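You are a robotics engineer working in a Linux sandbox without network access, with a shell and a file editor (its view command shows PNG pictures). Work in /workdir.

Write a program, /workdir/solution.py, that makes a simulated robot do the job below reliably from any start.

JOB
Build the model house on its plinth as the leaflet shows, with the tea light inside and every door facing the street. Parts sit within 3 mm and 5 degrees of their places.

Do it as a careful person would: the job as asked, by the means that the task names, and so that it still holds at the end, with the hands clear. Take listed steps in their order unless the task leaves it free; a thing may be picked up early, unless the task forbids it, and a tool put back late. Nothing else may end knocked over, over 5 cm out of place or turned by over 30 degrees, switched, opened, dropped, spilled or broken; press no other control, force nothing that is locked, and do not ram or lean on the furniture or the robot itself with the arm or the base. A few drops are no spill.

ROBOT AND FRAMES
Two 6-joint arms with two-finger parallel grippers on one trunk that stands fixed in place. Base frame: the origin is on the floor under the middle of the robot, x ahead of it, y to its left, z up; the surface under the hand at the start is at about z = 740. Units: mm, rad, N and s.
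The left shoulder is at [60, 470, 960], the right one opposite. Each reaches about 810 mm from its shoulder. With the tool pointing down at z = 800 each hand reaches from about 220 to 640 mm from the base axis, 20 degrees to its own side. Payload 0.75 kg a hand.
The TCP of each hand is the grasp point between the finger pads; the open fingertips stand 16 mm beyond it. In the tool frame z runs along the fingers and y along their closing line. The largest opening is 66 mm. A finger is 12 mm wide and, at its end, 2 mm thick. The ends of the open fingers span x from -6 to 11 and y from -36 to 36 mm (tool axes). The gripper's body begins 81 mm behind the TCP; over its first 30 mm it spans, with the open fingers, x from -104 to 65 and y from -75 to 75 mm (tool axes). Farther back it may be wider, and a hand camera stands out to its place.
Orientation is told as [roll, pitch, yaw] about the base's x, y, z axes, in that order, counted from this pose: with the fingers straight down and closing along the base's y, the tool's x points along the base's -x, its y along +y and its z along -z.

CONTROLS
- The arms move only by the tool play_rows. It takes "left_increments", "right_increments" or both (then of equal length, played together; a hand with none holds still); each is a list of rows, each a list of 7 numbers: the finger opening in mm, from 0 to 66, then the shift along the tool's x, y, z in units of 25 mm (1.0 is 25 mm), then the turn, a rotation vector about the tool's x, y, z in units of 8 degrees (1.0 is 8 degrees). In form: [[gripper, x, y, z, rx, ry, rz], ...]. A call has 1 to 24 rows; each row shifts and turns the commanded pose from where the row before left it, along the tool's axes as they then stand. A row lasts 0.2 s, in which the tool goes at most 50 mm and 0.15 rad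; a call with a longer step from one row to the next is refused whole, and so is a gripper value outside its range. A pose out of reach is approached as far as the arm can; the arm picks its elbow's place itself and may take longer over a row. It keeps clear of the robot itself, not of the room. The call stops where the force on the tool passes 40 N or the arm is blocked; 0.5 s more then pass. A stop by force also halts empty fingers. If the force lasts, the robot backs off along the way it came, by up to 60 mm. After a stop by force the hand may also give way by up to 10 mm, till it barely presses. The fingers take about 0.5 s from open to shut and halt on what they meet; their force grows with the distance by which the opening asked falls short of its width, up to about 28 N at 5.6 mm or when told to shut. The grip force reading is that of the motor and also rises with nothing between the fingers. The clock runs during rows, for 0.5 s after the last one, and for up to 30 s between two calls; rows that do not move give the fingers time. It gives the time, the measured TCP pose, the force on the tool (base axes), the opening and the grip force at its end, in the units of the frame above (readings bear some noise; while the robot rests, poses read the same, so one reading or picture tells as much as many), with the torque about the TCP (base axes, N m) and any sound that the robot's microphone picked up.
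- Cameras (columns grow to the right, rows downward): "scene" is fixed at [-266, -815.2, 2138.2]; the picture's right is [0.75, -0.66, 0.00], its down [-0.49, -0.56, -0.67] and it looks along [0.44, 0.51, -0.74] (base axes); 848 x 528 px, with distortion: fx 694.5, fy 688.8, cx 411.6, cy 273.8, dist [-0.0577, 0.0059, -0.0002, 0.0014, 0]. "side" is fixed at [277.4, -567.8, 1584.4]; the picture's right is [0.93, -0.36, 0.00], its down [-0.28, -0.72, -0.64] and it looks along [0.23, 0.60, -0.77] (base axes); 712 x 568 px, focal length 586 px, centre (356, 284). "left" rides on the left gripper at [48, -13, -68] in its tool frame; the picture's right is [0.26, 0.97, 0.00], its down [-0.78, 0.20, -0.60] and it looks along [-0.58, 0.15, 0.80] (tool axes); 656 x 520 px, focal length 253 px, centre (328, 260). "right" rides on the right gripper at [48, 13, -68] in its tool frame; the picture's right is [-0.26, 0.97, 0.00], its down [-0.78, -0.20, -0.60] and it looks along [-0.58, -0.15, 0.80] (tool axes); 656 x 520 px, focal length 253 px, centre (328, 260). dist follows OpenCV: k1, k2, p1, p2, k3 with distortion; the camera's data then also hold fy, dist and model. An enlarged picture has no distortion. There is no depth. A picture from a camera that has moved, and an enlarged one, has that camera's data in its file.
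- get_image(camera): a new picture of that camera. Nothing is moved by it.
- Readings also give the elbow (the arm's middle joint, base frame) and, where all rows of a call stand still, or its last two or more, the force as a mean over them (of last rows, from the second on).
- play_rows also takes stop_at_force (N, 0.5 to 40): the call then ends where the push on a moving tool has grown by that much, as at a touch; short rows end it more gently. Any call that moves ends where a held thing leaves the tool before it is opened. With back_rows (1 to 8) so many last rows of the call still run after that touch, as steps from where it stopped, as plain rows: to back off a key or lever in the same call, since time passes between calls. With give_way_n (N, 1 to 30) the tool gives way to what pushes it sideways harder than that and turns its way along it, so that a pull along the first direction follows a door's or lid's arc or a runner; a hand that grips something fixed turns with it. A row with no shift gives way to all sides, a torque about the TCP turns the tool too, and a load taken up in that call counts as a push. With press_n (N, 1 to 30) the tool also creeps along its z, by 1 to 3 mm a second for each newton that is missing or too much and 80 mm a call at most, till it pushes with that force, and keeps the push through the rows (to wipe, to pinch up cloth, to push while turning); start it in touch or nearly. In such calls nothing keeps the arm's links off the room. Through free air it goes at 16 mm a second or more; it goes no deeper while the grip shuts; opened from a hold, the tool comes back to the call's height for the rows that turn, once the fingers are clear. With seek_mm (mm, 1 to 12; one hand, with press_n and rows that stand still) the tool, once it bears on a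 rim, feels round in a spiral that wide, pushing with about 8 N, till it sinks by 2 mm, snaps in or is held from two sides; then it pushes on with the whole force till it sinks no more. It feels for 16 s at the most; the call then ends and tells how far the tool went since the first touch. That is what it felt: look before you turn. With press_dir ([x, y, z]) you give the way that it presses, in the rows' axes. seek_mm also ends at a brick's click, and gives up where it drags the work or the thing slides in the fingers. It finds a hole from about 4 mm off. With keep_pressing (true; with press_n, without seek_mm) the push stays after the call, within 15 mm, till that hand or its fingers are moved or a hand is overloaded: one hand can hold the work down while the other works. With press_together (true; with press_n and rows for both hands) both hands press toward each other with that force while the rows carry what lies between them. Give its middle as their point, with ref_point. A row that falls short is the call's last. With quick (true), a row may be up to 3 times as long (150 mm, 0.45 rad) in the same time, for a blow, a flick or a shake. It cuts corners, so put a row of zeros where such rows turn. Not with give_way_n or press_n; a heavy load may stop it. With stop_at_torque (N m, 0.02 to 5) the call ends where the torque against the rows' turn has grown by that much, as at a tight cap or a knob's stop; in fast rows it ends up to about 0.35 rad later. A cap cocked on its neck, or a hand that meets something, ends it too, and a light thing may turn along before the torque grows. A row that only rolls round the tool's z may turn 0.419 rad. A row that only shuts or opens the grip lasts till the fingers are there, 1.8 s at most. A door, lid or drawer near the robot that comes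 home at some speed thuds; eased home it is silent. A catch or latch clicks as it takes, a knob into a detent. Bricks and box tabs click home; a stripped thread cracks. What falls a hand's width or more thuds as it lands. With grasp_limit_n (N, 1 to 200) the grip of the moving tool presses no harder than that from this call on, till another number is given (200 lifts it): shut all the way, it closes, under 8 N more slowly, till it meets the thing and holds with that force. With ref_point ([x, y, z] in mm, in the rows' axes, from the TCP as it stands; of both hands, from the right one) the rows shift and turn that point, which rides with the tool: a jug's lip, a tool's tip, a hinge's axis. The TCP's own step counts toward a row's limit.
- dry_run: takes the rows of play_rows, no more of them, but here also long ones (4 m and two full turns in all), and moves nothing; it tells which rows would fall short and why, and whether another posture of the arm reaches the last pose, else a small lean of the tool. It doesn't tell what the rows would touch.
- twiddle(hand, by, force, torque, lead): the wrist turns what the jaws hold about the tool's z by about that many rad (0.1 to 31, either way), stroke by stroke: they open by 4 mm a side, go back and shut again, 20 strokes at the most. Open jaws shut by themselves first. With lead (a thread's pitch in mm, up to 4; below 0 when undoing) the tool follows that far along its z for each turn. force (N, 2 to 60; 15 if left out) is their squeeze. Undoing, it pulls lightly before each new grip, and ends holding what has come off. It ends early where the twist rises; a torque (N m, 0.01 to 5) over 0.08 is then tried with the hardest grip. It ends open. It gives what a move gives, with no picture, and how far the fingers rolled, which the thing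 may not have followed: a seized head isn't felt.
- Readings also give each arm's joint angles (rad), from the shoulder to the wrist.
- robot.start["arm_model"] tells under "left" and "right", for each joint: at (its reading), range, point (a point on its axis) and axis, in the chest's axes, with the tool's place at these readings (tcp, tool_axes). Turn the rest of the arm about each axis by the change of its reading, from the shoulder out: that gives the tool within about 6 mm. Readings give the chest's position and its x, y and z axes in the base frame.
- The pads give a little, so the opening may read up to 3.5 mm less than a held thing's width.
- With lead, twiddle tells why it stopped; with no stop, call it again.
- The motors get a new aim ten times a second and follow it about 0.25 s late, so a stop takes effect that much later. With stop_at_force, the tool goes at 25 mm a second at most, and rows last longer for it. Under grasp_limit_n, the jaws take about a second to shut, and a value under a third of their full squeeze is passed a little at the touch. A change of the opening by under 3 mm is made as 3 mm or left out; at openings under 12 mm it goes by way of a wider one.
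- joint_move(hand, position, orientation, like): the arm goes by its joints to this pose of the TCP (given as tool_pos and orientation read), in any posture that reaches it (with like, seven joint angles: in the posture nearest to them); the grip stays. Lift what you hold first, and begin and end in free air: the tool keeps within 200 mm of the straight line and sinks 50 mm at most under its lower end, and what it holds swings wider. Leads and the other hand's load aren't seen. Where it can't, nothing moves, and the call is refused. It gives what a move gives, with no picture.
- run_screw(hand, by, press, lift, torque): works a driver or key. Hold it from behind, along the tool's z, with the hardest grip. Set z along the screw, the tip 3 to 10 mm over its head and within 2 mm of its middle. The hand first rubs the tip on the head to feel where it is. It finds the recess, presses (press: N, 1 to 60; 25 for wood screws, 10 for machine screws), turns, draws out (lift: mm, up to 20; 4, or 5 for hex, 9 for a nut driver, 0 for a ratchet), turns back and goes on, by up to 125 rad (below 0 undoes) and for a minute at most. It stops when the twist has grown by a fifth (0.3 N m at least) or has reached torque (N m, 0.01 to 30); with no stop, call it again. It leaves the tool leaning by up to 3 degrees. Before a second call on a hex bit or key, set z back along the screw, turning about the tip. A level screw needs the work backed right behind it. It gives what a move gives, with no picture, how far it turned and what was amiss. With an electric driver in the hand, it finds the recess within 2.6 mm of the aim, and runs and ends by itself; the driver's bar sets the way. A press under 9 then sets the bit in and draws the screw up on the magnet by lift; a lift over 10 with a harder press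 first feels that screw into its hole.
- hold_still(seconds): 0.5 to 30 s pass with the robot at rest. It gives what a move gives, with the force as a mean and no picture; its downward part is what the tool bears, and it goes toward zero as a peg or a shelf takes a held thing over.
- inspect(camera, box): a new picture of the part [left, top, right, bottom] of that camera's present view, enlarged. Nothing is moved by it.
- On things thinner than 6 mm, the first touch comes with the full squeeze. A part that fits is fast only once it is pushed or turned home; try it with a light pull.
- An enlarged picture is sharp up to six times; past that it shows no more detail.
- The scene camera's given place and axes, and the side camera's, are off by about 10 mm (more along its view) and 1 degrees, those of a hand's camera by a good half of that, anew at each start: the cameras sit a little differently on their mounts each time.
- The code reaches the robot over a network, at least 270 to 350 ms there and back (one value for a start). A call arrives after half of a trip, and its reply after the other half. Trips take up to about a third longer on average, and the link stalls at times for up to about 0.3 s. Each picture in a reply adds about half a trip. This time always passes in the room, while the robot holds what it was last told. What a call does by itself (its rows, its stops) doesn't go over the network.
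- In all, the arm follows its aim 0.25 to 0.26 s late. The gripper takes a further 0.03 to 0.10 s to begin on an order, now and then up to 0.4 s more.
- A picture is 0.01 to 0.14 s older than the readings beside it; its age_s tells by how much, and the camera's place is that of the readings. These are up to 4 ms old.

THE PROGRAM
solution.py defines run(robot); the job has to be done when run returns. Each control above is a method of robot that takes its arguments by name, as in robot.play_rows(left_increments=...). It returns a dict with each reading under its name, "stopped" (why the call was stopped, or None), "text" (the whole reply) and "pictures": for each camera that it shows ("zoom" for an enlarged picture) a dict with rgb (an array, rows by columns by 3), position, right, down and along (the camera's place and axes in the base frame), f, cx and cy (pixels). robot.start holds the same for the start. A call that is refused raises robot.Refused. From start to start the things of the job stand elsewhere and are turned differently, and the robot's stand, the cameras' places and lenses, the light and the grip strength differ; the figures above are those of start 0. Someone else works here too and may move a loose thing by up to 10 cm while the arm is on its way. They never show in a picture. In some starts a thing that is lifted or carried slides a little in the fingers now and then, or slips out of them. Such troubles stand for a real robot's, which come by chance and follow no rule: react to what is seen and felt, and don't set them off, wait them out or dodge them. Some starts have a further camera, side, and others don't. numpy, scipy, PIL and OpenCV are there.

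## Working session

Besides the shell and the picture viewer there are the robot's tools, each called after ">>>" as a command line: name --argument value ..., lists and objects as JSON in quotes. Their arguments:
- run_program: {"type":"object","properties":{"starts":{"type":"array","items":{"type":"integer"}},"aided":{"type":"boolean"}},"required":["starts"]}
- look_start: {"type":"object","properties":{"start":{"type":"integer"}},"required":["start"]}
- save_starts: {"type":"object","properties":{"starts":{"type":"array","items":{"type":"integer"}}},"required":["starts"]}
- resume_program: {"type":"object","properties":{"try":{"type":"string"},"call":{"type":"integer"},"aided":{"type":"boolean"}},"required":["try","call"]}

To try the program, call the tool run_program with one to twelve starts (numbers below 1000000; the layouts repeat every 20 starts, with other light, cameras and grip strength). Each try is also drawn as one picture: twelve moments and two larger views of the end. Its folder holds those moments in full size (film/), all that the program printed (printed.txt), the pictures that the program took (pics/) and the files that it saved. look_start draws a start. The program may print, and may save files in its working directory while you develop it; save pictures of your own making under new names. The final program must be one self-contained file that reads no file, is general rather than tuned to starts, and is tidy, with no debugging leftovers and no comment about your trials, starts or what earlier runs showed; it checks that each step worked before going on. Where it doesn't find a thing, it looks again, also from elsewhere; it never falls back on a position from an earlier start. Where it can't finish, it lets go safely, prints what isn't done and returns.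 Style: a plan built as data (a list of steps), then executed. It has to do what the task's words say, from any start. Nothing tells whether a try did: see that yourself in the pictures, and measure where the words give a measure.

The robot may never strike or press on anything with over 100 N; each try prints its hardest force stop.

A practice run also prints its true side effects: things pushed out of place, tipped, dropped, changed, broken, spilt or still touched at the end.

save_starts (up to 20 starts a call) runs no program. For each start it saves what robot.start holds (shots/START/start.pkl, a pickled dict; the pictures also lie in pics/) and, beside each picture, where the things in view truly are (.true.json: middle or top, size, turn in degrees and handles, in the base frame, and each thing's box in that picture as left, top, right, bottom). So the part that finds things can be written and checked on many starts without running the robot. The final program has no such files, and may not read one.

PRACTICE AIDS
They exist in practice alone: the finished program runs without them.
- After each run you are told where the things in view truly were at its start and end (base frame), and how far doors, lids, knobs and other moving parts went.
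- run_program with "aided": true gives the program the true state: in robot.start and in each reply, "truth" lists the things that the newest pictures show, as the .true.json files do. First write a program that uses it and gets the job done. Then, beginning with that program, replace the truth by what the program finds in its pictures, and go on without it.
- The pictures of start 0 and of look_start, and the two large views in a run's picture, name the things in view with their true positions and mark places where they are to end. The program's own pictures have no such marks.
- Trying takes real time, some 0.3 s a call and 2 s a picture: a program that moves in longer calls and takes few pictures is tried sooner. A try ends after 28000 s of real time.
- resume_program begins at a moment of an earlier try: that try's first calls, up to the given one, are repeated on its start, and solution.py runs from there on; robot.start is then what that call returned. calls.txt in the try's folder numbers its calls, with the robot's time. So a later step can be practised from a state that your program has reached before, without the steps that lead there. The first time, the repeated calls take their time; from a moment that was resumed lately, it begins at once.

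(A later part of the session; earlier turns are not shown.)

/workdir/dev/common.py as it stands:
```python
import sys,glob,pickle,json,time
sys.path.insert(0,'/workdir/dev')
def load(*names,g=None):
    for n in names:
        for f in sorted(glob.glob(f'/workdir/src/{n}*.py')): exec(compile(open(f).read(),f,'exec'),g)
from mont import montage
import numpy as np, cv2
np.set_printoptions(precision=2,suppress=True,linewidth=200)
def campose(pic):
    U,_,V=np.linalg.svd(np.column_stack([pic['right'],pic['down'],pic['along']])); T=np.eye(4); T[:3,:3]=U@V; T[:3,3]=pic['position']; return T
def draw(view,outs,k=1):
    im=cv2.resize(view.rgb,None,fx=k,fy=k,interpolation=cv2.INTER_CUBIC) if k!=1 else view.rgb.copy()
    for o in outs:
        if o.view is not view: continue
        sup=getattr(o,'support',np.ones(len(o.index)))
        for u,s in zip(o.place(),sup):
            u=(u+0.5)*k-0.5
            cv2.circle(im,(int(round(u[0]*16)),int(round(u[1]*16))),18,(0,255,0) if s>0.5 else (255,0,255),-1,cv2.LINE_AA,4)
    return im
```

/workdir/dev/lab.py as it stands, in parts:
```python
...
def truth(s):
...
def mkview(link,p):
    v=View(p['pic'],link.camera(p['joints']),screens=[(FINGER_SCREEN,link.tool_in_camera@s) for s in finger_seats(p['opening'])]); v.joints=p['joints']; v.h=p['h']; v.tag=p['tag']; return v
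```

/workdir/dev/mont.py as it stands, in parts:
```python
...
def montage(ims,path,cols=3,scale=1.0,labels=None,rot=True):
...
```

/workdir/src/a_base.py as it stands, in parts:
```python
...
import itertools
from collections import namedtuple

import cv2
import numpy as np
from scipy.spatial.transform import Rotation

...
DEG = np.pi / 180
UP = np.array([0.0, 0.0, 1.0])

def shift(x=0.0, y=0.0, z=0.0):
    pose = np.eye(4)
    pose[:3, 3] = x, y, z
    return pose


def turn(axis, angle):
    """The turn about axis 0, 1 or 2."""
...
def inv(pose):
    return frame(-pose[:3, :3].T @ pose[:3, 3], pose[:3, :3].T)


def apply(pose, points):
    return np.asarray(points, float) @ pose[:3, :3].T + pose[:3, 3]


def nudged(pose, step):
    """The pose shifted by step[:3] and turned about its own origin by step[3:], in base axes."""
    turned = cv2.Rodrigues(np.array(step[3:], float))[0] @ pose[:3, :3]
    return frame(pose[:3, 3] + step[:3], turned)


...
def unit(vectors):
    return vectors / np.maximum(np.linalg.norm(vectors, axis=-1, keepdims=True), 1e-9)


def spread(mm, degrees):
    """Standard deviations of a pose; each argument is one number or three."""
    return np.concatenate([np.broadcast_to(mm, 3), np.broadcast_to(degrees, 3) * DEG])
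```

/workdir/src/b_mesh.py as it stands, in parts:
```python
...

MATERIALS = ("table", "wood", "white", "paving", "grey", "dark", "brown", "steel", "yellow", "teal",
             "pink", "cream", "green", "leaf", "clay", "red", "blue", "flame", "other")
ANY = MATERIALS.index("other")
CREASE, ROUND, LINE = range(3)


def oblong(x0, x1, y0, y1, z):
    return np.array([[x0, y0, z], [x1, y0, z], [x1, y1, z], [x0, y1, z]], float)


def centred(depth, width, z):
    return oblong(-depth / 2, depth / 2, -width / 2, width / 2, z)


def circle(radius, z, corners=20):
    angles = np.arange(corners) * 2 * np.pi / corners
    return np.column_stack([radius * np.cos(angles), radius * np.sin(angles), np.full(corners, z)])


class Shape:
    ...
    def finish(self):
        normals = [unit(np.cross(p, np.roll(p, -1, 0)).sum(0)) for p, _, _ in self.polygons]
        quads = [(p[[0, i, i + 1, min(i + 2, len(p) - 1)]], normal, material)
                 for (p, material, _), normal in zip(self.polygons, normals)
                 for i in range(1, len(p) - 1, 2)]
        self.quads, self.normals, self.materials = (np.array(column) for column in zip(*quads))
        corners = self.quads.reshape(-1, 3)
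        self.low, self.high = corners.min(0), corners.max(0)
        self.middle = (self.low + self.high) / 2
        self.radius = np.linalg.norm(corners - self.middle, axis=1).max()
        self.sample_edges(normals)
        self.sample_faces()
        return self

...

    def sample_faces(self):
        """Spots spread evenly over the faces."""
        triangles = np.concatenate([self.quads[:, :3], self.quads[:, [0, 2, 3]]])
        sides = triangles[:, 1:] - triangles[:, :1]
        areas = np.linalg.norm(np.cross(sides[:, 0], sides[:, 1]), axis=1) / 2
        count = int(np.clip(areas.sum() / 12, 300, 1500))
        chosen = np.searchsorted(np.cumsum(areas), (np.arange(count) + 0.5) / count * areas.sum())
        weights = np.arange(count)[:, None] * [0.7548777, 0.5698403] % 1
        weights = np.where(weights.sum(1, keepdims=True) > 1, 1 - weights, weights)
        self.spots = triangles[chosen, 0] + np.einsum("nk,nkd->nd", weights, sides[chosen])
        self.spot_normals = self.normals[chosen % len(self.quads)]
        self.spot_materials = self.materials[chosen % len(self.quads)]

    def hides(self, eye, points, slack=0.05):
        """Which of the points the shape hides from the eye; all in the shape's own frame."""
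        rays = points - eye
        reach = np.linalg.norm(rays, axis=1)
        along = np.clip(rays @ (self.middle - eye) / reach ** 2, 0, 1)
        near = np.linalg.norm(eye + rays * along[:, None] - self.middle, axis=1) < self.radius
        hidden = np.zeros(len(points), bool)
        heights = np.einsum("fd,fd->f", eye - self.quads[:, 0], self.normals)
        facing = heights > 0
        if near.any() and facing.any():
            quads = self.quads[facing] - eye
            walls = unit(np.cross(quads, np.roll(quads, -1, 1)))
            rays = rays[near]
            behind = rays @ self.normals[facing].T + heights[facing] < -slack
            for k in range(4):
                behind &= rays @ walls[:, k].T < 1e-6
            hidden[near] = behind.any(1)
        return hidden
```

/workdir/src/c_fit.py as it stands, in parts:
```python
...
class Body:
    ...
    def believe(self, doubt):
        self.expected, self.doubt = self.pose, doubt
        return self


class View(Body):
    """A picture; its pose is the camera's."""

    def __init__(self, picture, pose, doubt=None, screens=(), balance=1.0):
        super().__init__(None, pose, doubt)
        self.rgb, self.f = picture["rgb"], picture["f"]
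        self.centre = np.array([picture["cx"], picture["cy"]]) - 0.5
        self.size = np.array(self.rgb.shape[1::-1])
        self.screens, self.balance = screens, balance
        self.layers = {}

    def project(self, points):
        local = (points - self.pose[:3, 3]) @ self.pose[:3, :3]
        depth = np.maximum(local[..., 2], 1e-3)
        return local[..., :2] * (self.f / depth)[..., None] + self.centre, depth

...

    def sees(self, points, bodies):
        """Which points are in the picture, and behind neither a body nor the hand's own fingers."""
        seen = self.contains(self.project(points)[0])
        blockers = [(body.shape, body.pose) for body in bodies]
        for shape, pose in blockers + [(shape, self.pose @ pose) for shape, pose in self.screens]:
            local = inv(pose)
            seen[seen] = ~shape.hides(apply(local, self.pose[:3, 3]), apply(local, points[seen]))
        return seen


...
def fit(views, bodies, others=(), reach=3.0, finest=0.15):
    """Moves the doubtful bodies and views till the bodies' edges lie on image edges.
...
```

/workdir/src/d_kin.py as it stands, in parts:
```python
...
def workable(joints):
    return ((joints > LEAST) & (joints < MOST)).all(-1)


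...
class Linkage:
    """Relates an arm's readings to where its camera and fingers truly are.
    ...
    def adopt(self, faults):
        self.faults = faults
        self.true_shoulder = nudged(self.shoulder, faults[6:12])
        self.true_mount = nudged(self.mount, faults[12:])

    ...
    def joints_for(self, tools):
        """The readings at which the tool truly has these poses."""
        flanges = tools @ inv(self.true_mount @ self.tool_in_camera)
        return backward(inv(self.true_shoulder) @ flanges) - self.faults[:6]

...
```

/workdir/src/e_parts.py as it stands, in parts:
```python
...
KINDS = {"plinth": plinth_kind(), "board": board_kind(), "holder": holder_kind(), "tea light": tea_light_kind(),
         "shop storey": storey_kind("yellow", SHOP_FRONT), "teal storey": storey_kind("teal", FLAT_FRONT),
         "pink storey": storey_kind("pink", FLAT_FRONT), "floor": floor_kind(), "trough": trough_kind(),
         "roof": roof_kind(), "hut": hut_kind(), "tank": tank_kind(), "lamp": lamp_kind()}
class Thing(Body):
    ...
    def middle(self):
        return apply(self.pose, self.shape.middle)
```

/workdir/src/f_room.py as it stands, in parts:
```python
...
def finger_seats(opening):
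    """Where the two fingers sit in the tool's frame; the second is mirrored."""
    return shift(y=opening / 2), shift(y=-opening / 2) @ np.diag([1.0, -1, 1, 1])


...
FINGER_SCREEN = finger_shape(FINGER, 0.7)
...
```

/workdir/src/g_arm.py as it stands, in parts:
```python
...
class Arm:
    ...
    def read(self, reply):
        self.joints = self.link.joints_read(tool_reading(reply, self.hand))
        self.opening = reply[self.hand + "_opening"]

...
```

View /workdir/start0/pics/000_side.png

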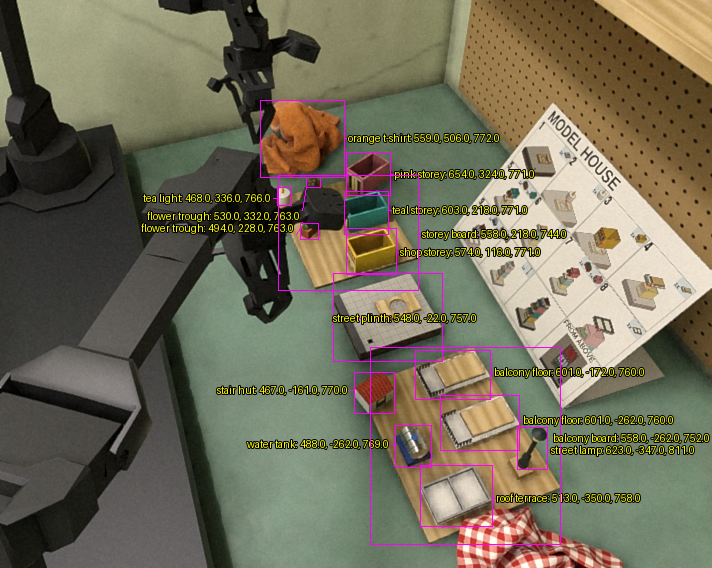

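```bash
cd /workdir; cat dev/mont.py; cat dev/l2.py; cat > dev/v1.py <<'E'
from lab import *
s=int(sys.argv[1])
st,P=pickle.load(open(f'runs/007_start{s}/log.pkl','rb'))
ims=[p['pic']['rgb'] for p in P if p['tag'] in('find','board')]
print([i.shape for i in ims])
rows=[np.hstack(ims[i:i+4]) for i in (0,4)]
im=np.vstack(rows); im=cv2.resize(im,None,fx=.72,fy=.72,interpolation=cv2.INTER_AREA)
cv2.imwrite('/tmp/v.png',im[...,::-1])
E
python3 dev/v1.py 1; cat shots/0/pics/000_side.true.json | head -c 2500
```

```text
import numpy as np, cv2
def montage(ims,path,cols=3,scale=1.0,labels=None,rot=True):
    out=[]
    for i,im in enumerate(ims):
        im=np.ascontiguousarray(im[::-1,::-1] if rot else im)
        if scale!=1: im=cv2.resize(im,None,fx=scale,fy=scale,interpolation=cv2.INTER_AREA if scale<1 else cv2.INTER_CUBIC)
        else: im=im.copy()
        if labels: cv2.putText(im,str(labels[i]),(4,16),0,0.55,(255,255,0),1,cv2.LINE_AA)
        out.append(im)
    H=max(i.shape[0] for i in out); W=max(i.shape[1] for i in out)
    M=np.zeros((H*((len(out)+cols-1)//cols),W*cols,3),np.uint8)
    for i,im in enumerate(out): M[i//cols*H:i//cols*H+im.shape[0],i%cols*W:i%cols*W+im.shape[1]]=im
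    cv2.imwrite(path,M[...,::-1])
from lab import *
D=pickle.load(open('dev/lab.pkl','rb')); rows=[]
def feats(rgb):
    l=np.log(rgb.astype(np.float32)+6); return np.stack([l[...,0]-l[...,1],l[...,2]-l[...,1],l.mean(-1)],-1)
for s,d in D.items():
    st,P=pickle.load(open(f'runs/007_start{s}/log.pkl','rb'))
    things=[Thing(n,p) for n,p,t,m in d['things']]; ok=[t<5 for n,p,t,m in d['things']]
    for h in('left','right'):
        if h=='left' and s in(4,6,9): continue
        k=Linkage(st,h); k.adopt(d['faults'][h]); S=[]; pav=[]
        for i,p in enumerate(p for p in P if p['h']==h):
            v=mkview(k,p); F=feats(cv2.GaussianBlur(v.rgb,(0,0),0.6)); s0=len(S)
            for t,o in zip(things,ok):
                if not o: continue
                X=apply(t.pose,t.shape.spots); N=t.shape.spot_normals@t.pose[:3,:3].T; e=v.pose[:3,3]-X
                m=(unit(e)*N).sum(1)>0.25; m&=np.linalg.norm(e,axis=1)<420; m[m]=v.sees(X[m]+0.2*N[m],things)
                if m.sum()<3: continue
                u=v.project(X[m])[0]; f=lookup(F,u[None])[0]
                S.append(np.column_stack([f,t.shape.spot_materials[m],N[m,2],np.full(m.sum(),list(KINDS).index(t.name))]))
            X=np.array([[x,y,740.] for x in range(330,420,8) for y in range(-300,300,15)]); m=v.sees(X,things)
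            if m.sum()>3: S.append(np.column_stack([lookup(F,v.project(X[m])[0][None])[0],np.tile([0,1,-1],(m.sum(),1))]))
            A=np.concatenate(S[s0:]); a=A[A[:,3]==3]; pav.append(np.median(a[:,2]) if len(a)>20 else np.nan)
        S=np.concatenate(S); ref=np.median(S[S[:,3]==3,:3],0); print(s,h[0],ref,np.array(pav)-ref[2])
        S[:,:3]-=ref; rows.append(np.column_stack([S,np.full(len(S),s)]))
S=np.concatenate(rows); np.save('dev/col.npy',S)
for i,m in enumerate(MATERIALS):
    a=S[S[:,3]==i,:3]
    if len(a): q=np.percentile(a,[16,50,84],axis=0); print(f'{m:7}',len(a),q[1],(q[2]-q[0])/2)
ims=[]
rng=np.random.default_rng(0)
for ax in ((0,1),(0,2),(1,2)):
    im=np.full((600,600,3),40,np.uint8); sel=np.concatenate([rng.permutation(np.flatnonzero(S[:,3]==i))[:1500] for i in range(len(MATERIALS))])
    for r in S[rng.permutation(sel)]:
        med=np.median(S[S[:,3]==r[3],:3],0) if 0 else None
        col={'table':(90,140,110),'wood':(210,170,110),'white':(255,255,255),'paving':(170,170,170),'grey':(100,100,130),'dark':(0,0,0),'brown':(110,60,20),'steel':(150,200,255),'yellow':(255,230,0),'teal':(0,220,220),'pink':(255,150,190),'cream':(255,240,190),'green':(0,90,0),'leaf':(0,220,0),'clay':(200,90,40),'red':(255,0,0),'blue':(30,60,255),'flame':(255,140,0)}[MATERIALS[int(r[3])]]
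        c=[300+130*(r[a]+(1 if a==2 else 0.5 if a==1 else 0)) for a in ax]; cv2.circle(im,(int(c[0]),int(600-c[1])),1,col,-1)
    ims.append(im)
montage(ims,'pics/o.png',3,1,rot=False,labels=['rg/bg','rg/L','bg/L'])
[(520, 656, 3), (520, 656, 3), (520, 656, 3), (520, 656, 3), (520, 656, 3), (520, 656, 3), (520, 656, 3), (520, 656, 3)]
{"time_s": 0.0, "things": [{"name": "tea light", "centre": [468.0, 336.0, 766.0], "size": [30.0, 30.0, 36.0], "yaw": 155.0, "tilt": 0, "foot_top_z": [748.0, 784.0], "box": [277, 187, 291, 205]}, {"name": "shop storey", "centre": [574.0, 116.0, 771.0], "size": [50.0, 80.0, 46.0], "yaw": -90.0, "tilt": 0, "foot_top_z": [748.0, 794.0], "box": [346, 228, 396, 274]}, {"name": "teal storey", "centre": [603.0, 218.0, 771.0], "size": [50.0, 80.0, 46.0], "yaw": -90.0, "tilt": 0, "foot_top_z": [748.0, 794.0], "box": [344, 191, 388, 234]}, {"name": "pink storey", "centre": [654.0, 324.0, 771.0], "size": [50.0, 80.0, 46.0], "yaw": -67.0, "tilt": 0, "foot_top_z": [748.0, 794.0], "box": [346, 152, 390, 195]}, {"name": "flower trough", "centre": [494.0, 228.0, 763.0], "size": [46.0, 21.0, 31.0], "yaw": -146.0, "tilt": 0, "foot_top_z": [748.0, 779.0], "box": [300, 223, 318, 239]}, {"name": "flower trough", "centre": [530.0, 332.0, 763.0], "size": [46.0, 21.0, 31.0], "yaw": -127.0, "tilt": 0, "foot_top_z": [748.0, 779.0], "box": [306, 177, 320, 187]}, {"name": "balcony floor", "centre": [601.0, -172.0, 760.0], "size": [54.0, 108.0, 23.0], "yaw": -90.0, "tilt": 0, "foot_top_z": [748.0, 771.0], "box": [415, 350, 490, 399]}, {"name": "balcony floor", "centre": [601.0, -262.0, 760.0], "size": [54.0, 108.0, 23.0], "yaw": -90.0, "tilt": 0, "foot_top_z": [748.0, 771.0], "box": [440, 395, 519, 450]}, {"name": "roof terrace", "centre": [513.0, -350.0, 758.0], "size":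 [54.0, 84.0, 19.0], "yaw": -90.0, "tilt": 0, "foot_top_z": [748.0, 767.0], "box": [420, 465, 492, 526]}, {"name": "stair hut", "centre": [467.0, -161.0, 770.0], "size": [49.0, 39.0, 43.0], "yaw": 15.0, "tilt": 0, "foot_top_z": [748.0, 791.0], "box": [354, 372, 394, 413]}, {"name": "water tank", "centre": [488.0, -262.0, 769.0], "size": [47.0, 37.0, 42.0], "yaw": -90.0, "tilt": 0, "foot_top_z": [748.0, 791.0], "box": [395, 425, 431, 467]}, {"name": "street lamp", "centre": [623.0, -347.0, 811.0], "size": [21.0, 21.0, 121.0], "yaw": -90.0, "tilt": 0, "foot_top_z": [750.0, 871.0], "box": [517, 427, 547, 469]}, {"name": "storey board", "centre": [558.0, 218.0, 744.0], "size": [260.0, 210.0, 8.0], "yaw": -90.0, "tilt": 0, "foot_top_z": [740.0, 748.0], "box": [278, 175, 418, 290]}, {"name": "street plinth", "centre": [548.0, -22.0, 757.0], "size": [130.0, 150.0, 34.0], "yaw": -90.0, "tilt": 0, "foot_top_z": [740.0, 774.0], "box": [333, 273, 442, 361]}, {"name": "balcony board", "centre": [558.0, -262.0, 752.0], "size": [260.
```

View /tmp/v.png

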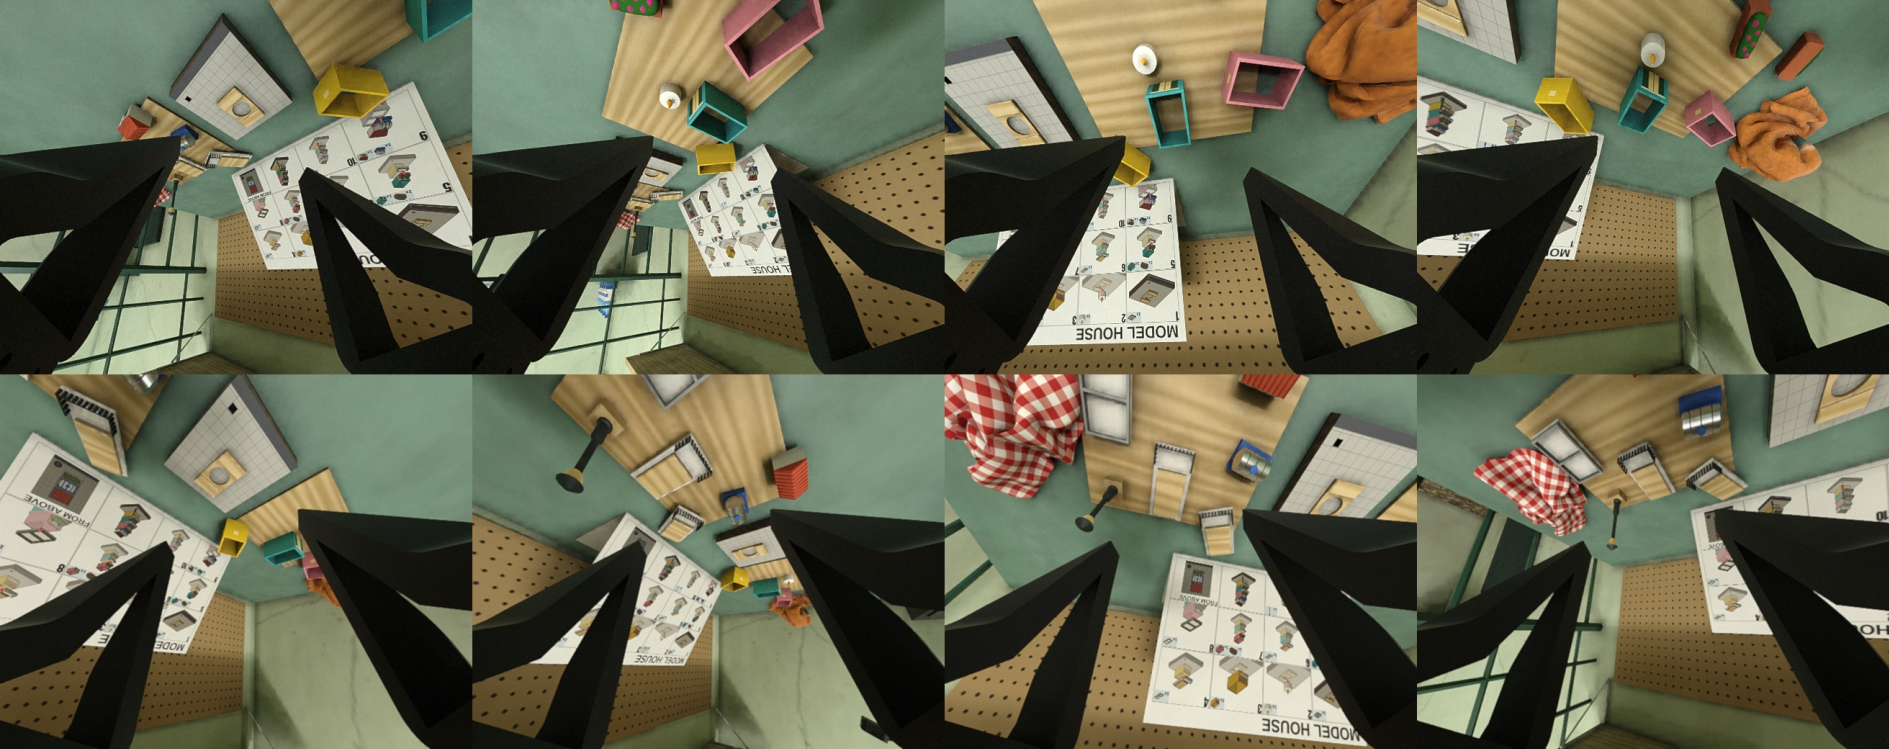

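```bash
cd /workdir; python3 - <<'E'
import re
p='src/b_mesh.py'; s=open(p).read()
s=s.replace('''MATERIALS = ("table", "wood", "white", "paving", "grey", "dark", "brown", "steel", "yellow", "teal",
             "pink", "cream", "green", "leaf", "clay", "red", "blue", "flame", "other")
ANY = MATERIALS.index("other")
CREASE, ROUND, LINE = range(3)
''','''CREASE, ROUND, LINE = range(3)


def all_around(count):
    heights, angles = np.linspace(-1, 1, 2 * count + 1)[1::2], np.arange(count) * 2.399963
    return np.column_stack([np.sqrt(1 - heights ** 2) * [np.cos(angles), np.sin(angles)][i] for i in (0, 1)]
                           + [heights])


DIRECTIONS = all_around(160)
''')
s=s.replace('''        corners = self.quads.reshape(-1, 3)
        self.low, self.high = corners.min(0), corners.max(0)
        self.middle = (self.low + self.high) / 2
        self.radius = np.linalg.norm(corners - self.middle, axis=1).max()
''','''        corners = self.quads.reshape(-1, 3)
        self.corners = corners[ConvexHull(corners).vertices]
        self.low, self.high = corners.min(0), corners.max(0)
        self.middle = (self.low + self.high) / 2
        self.radius = np.linalg.norm(corners - self.middle, axis=1).max()
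''')
a=s.index('    def sample_faces'); b=s.index('    def hides')
s=s[:a]+'''    def sample_faces(self, count=900):
        """Spots on the faces, in such an order that any number of the first are evenly spread."""
        triangles = np.concatenate([self.quads[:, :3], self.quads[:, [0, 2, 3]]])
        sides = triangles[:, 1:] - triangles[:, :1]
        areas = np.linalg.norm(np.cross(sides[:, 0], sides[:, 1]), axis=1) / 2
        draws = (np.arange(count)[:, None] + 0.5) * [0.6180340, 0.4142136, 0.7320508] % 1
        chosen, weights = np.searchsorted(np.cumsum(areas), draws[:, 0] * areas.sum()), draws[:, 1:]
        weights = np.where(weights.sum(1, keepdims=True) > 1, 1 - weights, weights)
        self.spots = triangles[chosen, 0] + np.einsum("nk,nkd->nd", weights, sides[chosen])
        self.spot_normals = self.normals[chosen % len(self.quads)]
        self.spot_materials = self.materials[chosen % len(self.quads)]
        self.area = areas.sum()

    @cached_property
    def exposure(self):
        """For each direction, the spots that show from there."""
        return np.array([~self.hides(self.middle + 300 * direction, self.spots) for direction in DIRECTIONS])

'''+s[b:]
open(p,'w').write(s)
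p='src/a_base.py'; s=open(p).read()
s=s.replace('''from collections import namedtuple
''','''from collections import namedtuple
from functools import cached_property
''').replace('''from scipy.spatial.transform''','''from scipy.spatial import ConvexHull
from scipy.spatial.transform''')
open(p,'w').write(s)
E
cat > src/a_colour.py <<'E'
# ----------------------------------------------------------------------------------------------
# Colours. A tint is log(red / green), log(blue / green) and log brightness, counted from the paving's.
# ----------------------------------------------------------------------------------------------

# Each material's tint, the drift of its hue with brightness, its scatter, and its share of the background.
PALETTE = {
    "table": ((-0.20, -0.06, -0.30), (0.01, 0.06), (0.02, 0.02, 0.20), 0.35),
    "wood": ((0.13, -0.30, -0.25), (-0.07, 0.20), (0.02, 0.04, 0.25), 0.30),
    "white": ((0.01, -0.01, -0.10), (-0.02, 0.12), (0.02, 0.03, 0.30), 0.02),
    "paving": ((0.00, 0.00, -0.05), (-0.01, 0.07), (0.01, 0.02, 0.15), 0.01),
    "grey": ((-0.02, 0.05, -0.58), (0.03, -0.02), (0.02, 0.05, 0.30), 0.01),
    "dark": ((-0.05, -0.09, -1.70), (0.03, 0.06), (0.10, 0.12, 0.45), 0.01),
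    "brown": ((0.01, -0.19, -1.56), (-0.02, 0.09), (0.15, 0.10, 0.30), 0.01),
    "steel": ((0.01, -0.10, -0.49), (-0.05, 0.15), (0.08, 0.10, 0.45), 0.00),
    "yellow": ((0.21, -1.16, -0.83), (-0.11, 0.26), (0.04, 0.22, 0.40), 0.00),
    "teal": ((-0.75, -0.05, -1.06), (0.12, 0.08), (0.18, 0.10, 0.50), 0.00),
    "pink": ((0.50, 0.06, -0.66), (-0.20, 0.05), (0.07, 0.07, 0.45), 0.00),
    "cream": ((0.10, -0.40, -0.33), (0.02, 0.17), (0.05, 0.09, 0.30), 0.00),
    "green": ((-0.33, -0.44, -1.36), (0.27, 0.14), (0.20, 0.15, 0.35), 0.00),
    "leaf": ((-0.45, -0.75, -1.10), (0.30, 0.40), (0.27, 0.20, 0.30), 0.00),
    "clay": ((0.58, -0.40, -1.05), (-0.22, 0.22), (0.09, 0.07, 0.35), 0.00),
    "red": ((0.80, -0.31, -0.75), (-0.25, 0.14), (0.07, 0.06, 0.30), 0.00),
    "blue": ((-0.30, 0.45, -1.06), (-0.07, 0.08), (0.13, 0.16, 0.35), 0.00),
    "flame": ((0.24, -0.71, -0.37), (-0.24, 0.85), (0.05, 0.22, 0.25), 0.00),
}
MATERIALS, ANY = list(PALETTE), len(PALETTE)
USUAL_PAVING, CAMERA_SCATTER = np.array([0.01, -0.10, 5.17]), np.array([0.025, 0.03, 0.13])
TINT_LOW, TINT_STEP, TINT_COUNT = np.array([-1.7, -2.3, -3.3]), np.array([0.04, 0.05, 0.17]), (80, 68, 24)
UNSEEN = int(np.prod(TINT_COUNT))


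def tints(rgb):
    red, green, blue = np.moveaxis(np.log(rgb.astype(np.float32) + 6), -1, 0)
    return np.stack([red - green, blue - green, (red + green + blue) / 3], -1)


def tint_codes(values):
    cells = np.rint((values - TINT_LOW) / TINT_STEP).astype(int)
    return np.ravel_multi_index(np.moveaxis(cells, -1, 0), TINT_COUNT, mode="clip")


def evidence_table():
    """By material and tint code: how strongly that tint speaks for the material and against the background."""
    values = TINT_LOW + TINT_STEP * np.indices(TINT_COUNT).reshape(3, -1).T
    densities, background = [], 0.04
    for tint, drift, scatter, share in PALETTE.values():
        off, scatter = values - tint, np.hypot(scatter, CAMERA_SCATTER)
        off[:, :2] -= off[:, 2:] * drift
        densities.append(0.074 / scatter.prod() * (1 + ((off / scatter) ** 2).sum(1) / 5) ** -4)
        background = background + share * densities[-1]
    evidence = np.clip(np.log(np.array(densities) / background), -2.5, 2.5)
    return np.pad(evidence, ((0, 1), (0, 1))).astype(np.float32)


EVIDENCE = evidence_table()
E
python3 - <<'E'
p='/workdir/src/c_fit.py'; s=open(p).read()
s=s.replace("screens=(), balance=1.0):","screens=(), paving=USUAL_PAVING):").replace("self.screens, self.balance = screens, balance","self.screens, self.paving = screens, paving")
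s=s.replace('''    def sees(self, points, bodies):''','''    @cached_property
    def codes(self):
        return tint_codes(tints(cv2.GaussianBlur(self.rgb, (0, 0), 0.6)) - self.paving)

    def blockers(self, bodies):
        """The bodies and the hand's own fingers, as shapes with poses."""
        return [(body.shape, body.pose) for body in bodies] + [(shape, self.pose @ seat) for shape, seat in self.screens]

    def codes_beside(self, bodies):
        """The tint codes, blank along the border and where the bodies or the fingers are."""
        blank = np.pad(np.zeros(self.size[::-1] - 2, np.uint8), 1, constant_values=1)
        for shape, pose in self.blockers(bodies):
            pixels, depth = self.project(apply(pose, shape.corners))
            if (depth > 5).sum() > 2:
                cv2.fillConvexPoly(blank, cv2.convexHull(np.rint(pixels[depth > 5]).astype(np.int32)), 1)
        return np.where(blank, UNSEEN, self.codes)

    def sees(self, points, bodies):''')
s=s.replace('''        blockers = [(body.shape, body.pose) for body in bodies]
        for shape, pose in blockers + [(shape, self.pose @ pose) for shape, pose in self.screens]:
''','''        for shape, pose in self.blockers(bodies):
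''')
open(p,'w').write(s)
E
cat > src/e_search.py <<'E'
# ----------------------------------------------------------------------------------------------
# Finding a thing in pictures: a search by colour, then a fit to the edges
# ----------------------------------------------------------------------------------------------

def lying(kind, up):
    """The pose that rests a thing at height zero, its middle over the origin, with this direction of it up."""
    axis = np.cross(up, Z) if abs(up[2]) < 0.99 else X
    tipped = nudged(np.eye(4), [0, 0, 0, *unit(axis) * np.arccos(up[2])]) @ shift(*-kind.shape.middle)
    return shift(z=-apply(tipped, kind.shape.corners)[:, 2].min()) @ tipped


def twins(kind):
    """The turns after which a thing is the same as before."""
    return [turn(2, 2 * np.pi * i / kind.turns) for i in range(kind.turns)]


def displacement(kind, pose, other):
    """How far the farthest corner has to go from one pose to the other, symmetry allowed for."""
    corners = apply(pose, kind.shape.corners)
    return min(np.linalg.norm(apply(other @ twin, kind.shape.corners) - corners, axis=1).max() for twin in twins(kind))


def jostled(poses, middle, doubt, count):
    """For each pose, itself and random poses around it, turned about the thing's middle."""
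    steps = RANDOM.normal(size=(len(poses), count, 6)) * doubt * RANDOM.uniform(0.2, 1.3, (len(poses), count, 1))
    steps[:, 0] = 0
    moved = np.repeat(poses[:, None], count, 1)
    turns = Rotation.from_rotvec(steps[..., 3:].reshape(-1, 3)).as_matrix().reshape(len(poses), count, 3, 3)
    moved[..., :3, :3] = turns @ moved[..., :3, :3]
    moved[..., :3, 3] += steps[..., :3] + (poses[:, None, :3, :3] - moved[..., :3, :3]) @ middle
    return moved


class Search:
    """Looks for one kind of thing in some views, apart from the things that are known to be there."""

    def __init__(self, name, views, known):
        self.name, self.kind, self.shape = name, KINDS[name], KINDS[name].shape
        self.views, self.known = views, known
        self.codes = [view.codes_beside([thing for thing in known if thing.name != "board"]) for view in views]

    def colour(self, poses, count=900):
        """For each pose, the evidence summed over the area that shows, and that area (mm2)."""
        shape, sums = self.shape, np.zeros((2, len(poses)))
        spots, normals = shape.spots[:count].T.astype(np.float32), shape.spot_normals[:count].T.astype(np.float32)
        for view, codes in zip(self.views, self.codes):
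            for first in range(0, len(poses), 2000):
                local = (inv(view.pose) @ poses[first:first + 2000]).astype(np.float32)
                eyes = unit(-np.einsum("nji,nj->ni", local[:, :3, :3], local[:, :3, 3]) - shape.middle)
                x, y, z = np.moveaxis(local[:, :3, :3] @ spots + local[:, :3, 3:], 1, 0)
                scale = np.float32(view.f) / np.maximum(z, 1)
                columns = np.clip(x * scale + float(view.centre[0] + 0.5), 0, view.size[0] - 1).astype(int)
                rows = np.clip(y * scale + float(view.centre[1] + 0.5), 0, view.size[1] - 1).astype(int)
                seen = codes[rows, columns]
                areas = np.maximum(eyes.astype(np.float32) @ normals, 0) * (seen != UNSEEN)
                areas *= shape.exposure[(eyes @ DIRECTIONS.T).argmax(1), :count]
                evidence = EVIDENCE[shape.spot_materials[:count], seen]
                sums[:, first:first + 2000] += (areas * evidence).sum(1), areas.sum(1)
        return sums * shape.area / count

    def promising(self, places):
        """Those of the places near which the thing's own colours show."""
        telling = [material for material in set(self.shape.spot_materials) if MATERIALS[material] != "wood"]
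        if not telling:
            return places
        reach = 0.5 * self.shape.radius
        points = places[:, None] + np.linspace(0.3, 1, 48)[:, None] * all_around(48)[::-1] * [reach, reach, 8] + 15 * Z
        hints = 0
        for view, codes in zip(self.views, self.codes):
            pixels = np.clip(view.project(points)[0] + 0.5, 0, view.size - 1).astype(int)
            hints = hints + (EVIDENCE[telling].max(0)[codes[pixels[..., 1], pixels[..., 0]]] > 1.5).sum(1)
        return places[hints > 0.2 * np.sort(hints)[-min(len(hints), 20)]]

    def distinct(self, poses, scores, count, spacing):
        chosen = []
        for pose in poses[np.argsort(-scores)[:40 * count]]:
            if all(displacement(self.kind, pose, other) > spacing for other in chosen):
                chosen.append(pose)
                if len(chosen) == count:
                    break
        return np.array(chosen)

    def at_rest(self, low, high, level):
        """The likeliest poses in which the thing rests at this level, within the box from low to high."""
        pitch = np.clip(self.shape.radius / 7, 5, 12) if self.name != "lamp" else 4
        places = np.array([[x, y, level] for x in np.arange(low[0], high[0], pitch)
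                           for y in np.arange(low[1], high[1], pitch)])
        places = self.promising(places)
        stances = [turn(2, yaw * DEG) @ lying(self.kind, up) for up in self.kind.ups
                   for yaw in range(0, 360 // self.kind.turns if abs(up[2]) > 0.5 else 360, 20)]
        poses = np.tile(stances, (len(places), 1, 1))
        poses[:, :3, 3] += np.repeat(places, len(stances), 0)
        for count, kept in (48, 3000), (300, 600):
            scores = self.colour(poses, count)[0]
            order = np.argsort(-scores)[:kept]
            poses, scores = poses[order], scores[order]
        return self.distinct(poses, scores, 14, 0.4 * self.shape.radius)

    def climb(self, poses, doubt, levels=None, rounds=14):
        """Improves each pose by trial; with levels, its lowest corner stays between them."""
        for share in np.geomspace(1, 0.15, rounds):
            tried = jostled(poses, self.shape.middle, doubt * share, 40)
            if levels:
                lowest = (tried[..., 2, :3] @ self.shape.corners.T).min(-1) + tried[..., 2, 3]
                tried[..., 2, 3] += np.clip(lowest, *levels) - lowest
            scores = self.colour(tried.reshape(-1, 4, 4), 500)[0].reshape(len(poses), -1)
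            poses, scores = tried[np.arange(len(poses)), scores.argmax(1)], scores.max(1)
        return poses, scores

    def fitted(self, pose, doubt, reach=2.5):
        """The thing, fitted to the edges from this pose on and rated."""
        thing = Thing(self.name, pose).believe(doubt)
        outlines = fit(self.views, [thing], self.known, reach, finest=0.25)
        evidence, thing.shown = self.colour(thing.pose[None])[:, 0]
        support = np.concatenate([[0], *(outline.support for outline in outlines)])
        thing.colour, thing.edges = evidence / max(thing.shown, 1), support.mean()
        thing.merit = evidence + 3 * thing.shown * (thing.edges - 0.4)
        return thing.believe(None)

    def best(self, poses, doubt, levels=None):
        """The best thing that comes of these rough poses, and of the best turned end for end."""
        poses, scores = self.climb(poses, doubt, levels)
        about_middle = [shift(*self.shape.middle) @ turn(axis, np.pi) @ shift(*-self.shape.middle) for axis in range(3)]
        leader = poses[scores.argmax()]
        poses, scores = self.climb(np.array([*self.distinct(poses, scores, 4, 6), *(leader @ about_middle)]),
                                   doubt / 2, levels, 8)
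        things = [self.fitted(pose, spread(4, 6)) for pose in self.distinct(poses, scores, 5, 4)]
        return max(things, key=lambda thing: thing.merit)
E
sed -i 's/^UP = np.array(\[0.0, 0.0, 1.0\])/X, Y, Z = np.eye(3)\nRANDOM = np.random.default_rng(0)/' src/a_base.py; sed -i 's/UP, UP/Z, Z/' src/b_mesh.py; sed -i '/^X, Y, Z = np.eye(3)/d' src/e_parts.py; grep -n "UP\b" src/*.py
cat > dev/d1.py <<'E'
from lab import *
D=pickle.load(open('dev/lab.pkl','rb'))
ORDER={'left':['shop storey','teal storey','pink storey','trough','trough','tea light'],'right':['hut','tank','lamp','roof','floor','floor']}
for s in map(int,sys.argv[1:]):
    st,P=pickle.load(open(f'runs/007_start{s}/log.pkl','rb')); T=truth(s)
    for h in('left','right'):
        if h=='left' and s in(4,6,9): continue
        k=Linkage(st,h); k.adopt(D[s]['faults'][h]); views=[mkview(k,p) for p in P if p['h']==h and p['tag']=='board']
        known=[Thing('plinth',shift(548,-22,766))]; lo,hi=((380,40),(740,420)) if h=='left' else((380,-420),(740,-80))
        for n in ORDER[h]:
            t0=time.time(); S=Search(n,views,known); P0=S.at_rest(lo,hi,747); t1=time.time()
            t=S.best(P0,spread(5,10),(739,751)); known.append(t)
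            tr=min([x for x in T if x.name==n],key=lambda x:np.linalg.norm(x.middle-t.middle))
            d=displacement(t.kind,t.pose,tr.pose); tilt=np.degrees(np.arccos(t.pose[2,2]))
            bad=np.linalg.norm(t.middle-tr.centre)>4 or abs(tilt-tr.tilt)>5 or (tr.tilt<5 and d>6)
            if bad or len(sys.argv)<3: print(s,f'{n:12} {t1-t0:.1f} {time.time()-t1:.1f} col {t.colour:.2f} edge {t.edges:.2f} shown {t.shown:.0f} off',t.middle-tr.centre,f'd {d:.1f} tilt {tilt:.0f}/{tr.tilt}',tr.centre,'BAD' if bad else '')
E
python3 dev/d1.py 1
```

```text
1 shop storey  0.3 0.5 col 2.26 edge 0.72 shown 14964 off [ 1.12 -0.59 -1.31] d 8.7 tilt 8/8 [667. 112. 769.] 
1 teal storey  0.3 0.5 col 1.98 edge 0.78 shown 13462 off [ 0.17  0.19 -0.33] d 0.6 tilt 0/0 [595. 215. 771.] 
1 pink storey  0.3 0.6 col 2.45 edge 0.82 shown 11786 off [ 0.84  0.88 -0.45] d 68.8 tilt 180/0 [568. 337. 771.] BAD
1 trough       0.2 0.4 col 2.04 edge 0.77 shown 1561 off [ 0.03 -1.25  2.04] d 26.5 tilt 85/90 [440. 373. 751.] BAD
1 trough       0.2 0.4 col 1.36 edge 0.49 shown 1997 off [66.75 61.18  5.27] d 121.8 tilt 172/90 [440. 373. 751.] BAD
1 tea light    0.2 0.5 col 2.49 edge 0.37 shown 2416 off [ 229.13 -142.71    1.44] d 286.5 tilt 108/0 [522. 197. 766.] BAD
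1 hut          0.6 0.5 col 2.09 edge 0.40 shown 5593 off [  67.75 -165.1    -5.5 ] d 214.2 tilt 104/0 [ 455. -183.  770.] BAD
1 tank         0.3 0.5 col 1.64 edge 0.69 shown 5853 off [ 0.09 -0.04  1.52] d 1.0 tilt 1/0 [ 543. -162.  769.] 
1 lamp         0.4 0.5 col 1.37 edge 0.74 shown 2664 off [0.07 0.12 0.33] d 0.6 tilt 0/0 [ 623. -347.  811.] 
1 roof         0.2 0.6 col 2.00 edge 0.36 shown 12937 off [250.76 141.83  19.94] d 307.0 tilt 50/0 [ 513. -350.  758.] BAD
1 floor        0.2 0.7 col 1.53 edge 0.61 shown 14972 off [ 0.2  -0.04 -0.56] d 1.1 tilt 1/0 [ 601. -262.  760.] 
1 floor        0.1 0.7 col 1.45 edge 0.66 shown 11883 off [ 0.49 -0.2  -0.1 ] d 10.1 tilt 9/9 [ 667. -161.  759.] 
```

```bash
cd /workdir; python3 - <<'E'
import json,glob,collections
N=collections.defaultdict(set)
for s in range(20):
    for f in glob.glob(f'shots/{s}/pics/*.true.json'):
        for t in json.load(open(f))['things']:
            if not any(k in t['name'] for k in('storey','trough','floor','hut','tank','tea l','roof t')) or 'board' in t['name']: N[t['name']].add((tuple(t['centre']),tuple(t['size']),t['yaw'],t.get('tilt')))
for n,v in N.items(): print(n,len(v),list(v)[:3])
E
cat > dev/s1.py <<'E'
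from lab import *
st=pickle.load(open('shots/0/start.pkl','rb'))
class R: start=st
for h in('left','right'):
    a=Arm(R,h); s=-a.side; C=np.array([560,-22-240*s,750.])
    pts=np.array([C+[x,y,z] for x in range(-160,161,20) for y in range(-170,171,20) for z in(0,30)])
    for az,dip in((60,50),(45,55),(10,75),(10,60),(-25,55),(-40,50)):
        res=[]
        for d in(330,380,430,480):
            for aim in(0.1,0.2,0.3,0.4):
                for roll in(-15,0,15,180):
                    cam=shift(*C)@turn(2,az*s*DEG)@turn(1,(90+dip)*DEG)@shift(z=-d)@turn(2,(90+roll*s)*DEG)@inv(turn(0,aim))
                    q=a.link.joints_for(cam@a.link.tool_in_camera)
                    if not workable(q): continue
                    v=View(st['pictures'][h],cam,screens=[(FINGER_SCREEN,a.link.tool_in_camera@x) for x in finger_seats(66)])
                    res.append((round(v.sees(pts,[]).mean(),2),d,aim,roll))
        print(h,az,dip,[max([r for r in res if r[1]==d],default=None) for d in(330,380,430,480)])
E
python3 dev/s1.py
```

```text
left 60 50 [(np.float64(0.92), 330, 0.4, 180), (np.float64(0.94), 380, 0.4, 180), (np.float64(0.97), 430, 0.4, 180), (np.float64(0.98), 480, 0.4, 180)]
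left 45 55 [(np.float64(0.93), 330, 0.4, 180), (np.float64(0.97), 380, 0.4, 180), (np.float64(0.98), 430, 0.4, 180), (np.float64(0.99), 480, 0.4, 180)]
left 10 75 [(np.float64(0.89), 330, 0.3, 180), (np.float64(0.93), 380, 0.4, 180), (np.float64(0.97), 430, 0.4, 180), (np.float64(0.99), 480, 0.4, 180)]
left 10 60 [(np.float64(0.91), 330, 0.4, 180), (np.float64(0.95), 380, 0.4, 180), (np.float64(0.97), 430, 0.4, 180), (np.float64(1.0), 480, 0.4, 15)]
left -25 55 [(np.float64(0.9), 330, 0.4, 180), (np.float64(0.93), 380, 0.4, 180), (np.float64(0.96), 430, 0.4, 180), (np.float64(0.98), 480, 0.4, 180)]
left -40 50 [(np.float64(0.94), 330, 0.4, 180), (np.float64(0.97), 380, 0.4, 180), (np.float64(0.99), 430, 0.4, 180), (np.float64(0.99), 480, 0.3, 15)]
right 60 50 [(np.float64(0.92), 330, 0.4, 180), (np.float64(0.95), 380, 0.4, 180), (np.float64(0.97), 430, 0.4, 180), (np.float64(0.98), 480, 0.4, 180)]
right 45 55 [(np.float64(0.93), 330, 0.4, 180), (np.float64(0.97), 380, 0.4, 180), (np.float64(0.98), 430, 0.4, 180), (np.float64(0.99), 480, 0.4, 180)]
right 10 75 [(np.float64(0.9), 330, 0.3, 180), (np.float64(0.92), 380, 0.3, 180), (np.float64(0.96), 430, 0.4, 0), (np.float64(0.94), 480, 0.2, 180)]
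right 10 60 [(np.float64(0.91), 330, 0.4, 180), (np.float64(0.94), 380, 0.4, 180), (np.float64(0.97), 430, 0.4, 180), (np.float64(1.0), 480, 0.4, 15)]
right -25 55 [(np.float64(0.9), 330, 0.4, 180), (np.float64(0.93), 380, 0.4, 180), (np.float64(0.96), 430, 0.4, 180), (np.float64(0.98), 480, 0.4, 180)]
right -40 50 [(np.float64(0.94), 330, 0.4, 180), (np.float64(0.97), 380, 0.4, 180), (np.float64(0.99), 430, 0.4, 180), (np.float64(1.0), 480, 0.4, 180)]Traceback (most recent call last):
  File "<stdin>", line 6, in <module>
KeyError: 'size'
```

```bash
cd /workdir; python3 - <<'E'
import json,glob,collections
N=collections.defaultdict(set)
for s in range(20):
    for f in glob.glob(f'shots/{s}/pics/*.true.json'):
        for t in json.load(open(f))['things']:
            if not any(k in t['name'] for k in('storey','trough','floor','hut','tank','tea l','roof t')) or 'board' in t['name']: N[t['name']].add(str({k:v for k,v in t.items() if k not in('box','name')}))
for n,v in N.items(): print(n,len(v),list(v)[:2])
E
cat > dev/s2.py <<'E'
from lab import *
st,P=pickle.load(open('runs/007_start0/log.pkl','rb')); D=pickle.load(open('dev/lab.pkl','rb'))
k=Linkage(st,'right'); k.adopt(D[0]['faults']['right']); V=[mkview(k,p) for p in P if p['h']=='right']
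k=Linkage(st,'left'); k.adopt(D[0]['faults']['left']); V+=[mkview(k,p) for p in P if p['h']=='left']
ims=[]
for v in (V[0],V[5],V[7],V[13]):
    im=v.rgb.copy()
    for x,z in((740,740),(760,740),(800,800),(850,880),(900,960)):
        for y in range(-300,301,50):
            u=v.project(np.array([[x,y,z]],float))[0][0]; cv2.circle(im,(int(u[0]),int(u[1])),2,(255,0,0) if y else (0,0,255),-1)
    ims.append(im)
montage(ims,'/tmp/v.png',2,1)
E
python3 dev/s2.py
```

```text
street lamp 10 ["{'centre': [623.0, -347.0, 811.0], 'size': [21.0, 21.0, 121.0], 'yaw': -90.0, 'tilt': 0, 'foot_top_z': [750.0, 871.0]}", "{'centre': [610.0, -348.0, 811.0], 'size': [21.0, 21.0, 121.0], 'yaw': -92.0, 'tilt': 0, 'foot_top_z': [750.0, 871.0]}"]
storey board 9 ["{'centre': [553.0, 223.0, 744.0], 'size': [260.0, 210.0, 8.0], 'yaw': -89.0, 'tilt': 0, 'foot_top_z': [740.0, 748.0]}", "{'centre': [556.0, 222.0, 744.0], 'size': [260.0, 210.0, 8.0], 'yaw': -88.0, 'tilt': 0, 'foot_top_z': [740.0, 748.0]}"]
street plinth 1 ["{'centre': [548.0, -22.0, 757.0], 'size': [130.0, 150.0, 34.0], 'yaw': -90.0, 'tilt': 0, 'foot_top_z': [740.0, 774.0]}"]
balcony board 7 ["{'centre': [548.0, -261.0, 752.0], 'size': [260.0, 210.0, 24.0], 'yaw': -92.0, 'tilt': 0, 'foot_top_z': [740.0, 764.0]}", "{'centre': [557.0, -254.0, 752.0], 'size': [260.0, 210.0, 24.0], 'yaw': -96.0, 'tilt': 0, 'foot_top_z': [740.0, 764.0]}"]
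orange t-shirt 2 ["{'centre': [559.0, 506.0, 772.0], 'corners': [[677.0, 553.0, 748.0], [603.0, 605.0, 742.0], [459.0, 435.0, 743.0], [508.0, 405.0, 744.0]], 'top_z': 851.0, 'own_corners': [[563.0, 427.0, 741.0], [555.0, 499.0, 741.0], [657.0, 555.0, 741.0], [482.0, 451.0, 741.0]], 'lies_open': 0.2, 'neck': [581.0, 590.0, 745.0]}", "{'centre': [559.0, 506.0, 772.0], 'corners': [[676.0, 553.0, 748.0], [603.0, 605.0, 742.0], [459.0, 435.0, 743.0], [508.0, 405.0, 744.0]], 'top_z': 851.0, 'own_corners': [[563.0, 427.0, 741.0], [555.0, 499.0, 741.0], [657.0, 555.0, 741.0], [482.0, 451.0, 741.0]], 'lies_open': 0.2, 'neck': [581.0, 590.0, 745.0]}"]
checked napkin 2 ["{'centre': [572.0, -486.0, 765.0], 'corners': [[681.0, -505.0, 757.0], [519.0, -384.0, 751.0], [455.0, -498.0, 773.0], [546.0, -581.0, 759.0]], 'top_z': 812.0, 'own_corners': [[546.0, -581.0, 759.0], [614.0, -477.0, 740.0], [524.0, -388.0, 740.0], [469.0, -525.0, 742.0]], 'lies_open': 0.24}", "{'centre': [573.0, -484.0, 764.0], 'corners': [[681.0, -504.0, 749.0], [520.0, -383.0, 750.0], [455.0, -490.0, 778.0], [555.0, -579.0, 751.0]], 'top_z': 810.0, 'own_corners': [[555.0, -579.0, 751.0], [615.0, -478.0, 740.0], [524.0, -388.0, 740.0], [470.0, -527.0, 741.0]], 'lies_open': 0.24}"]
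```

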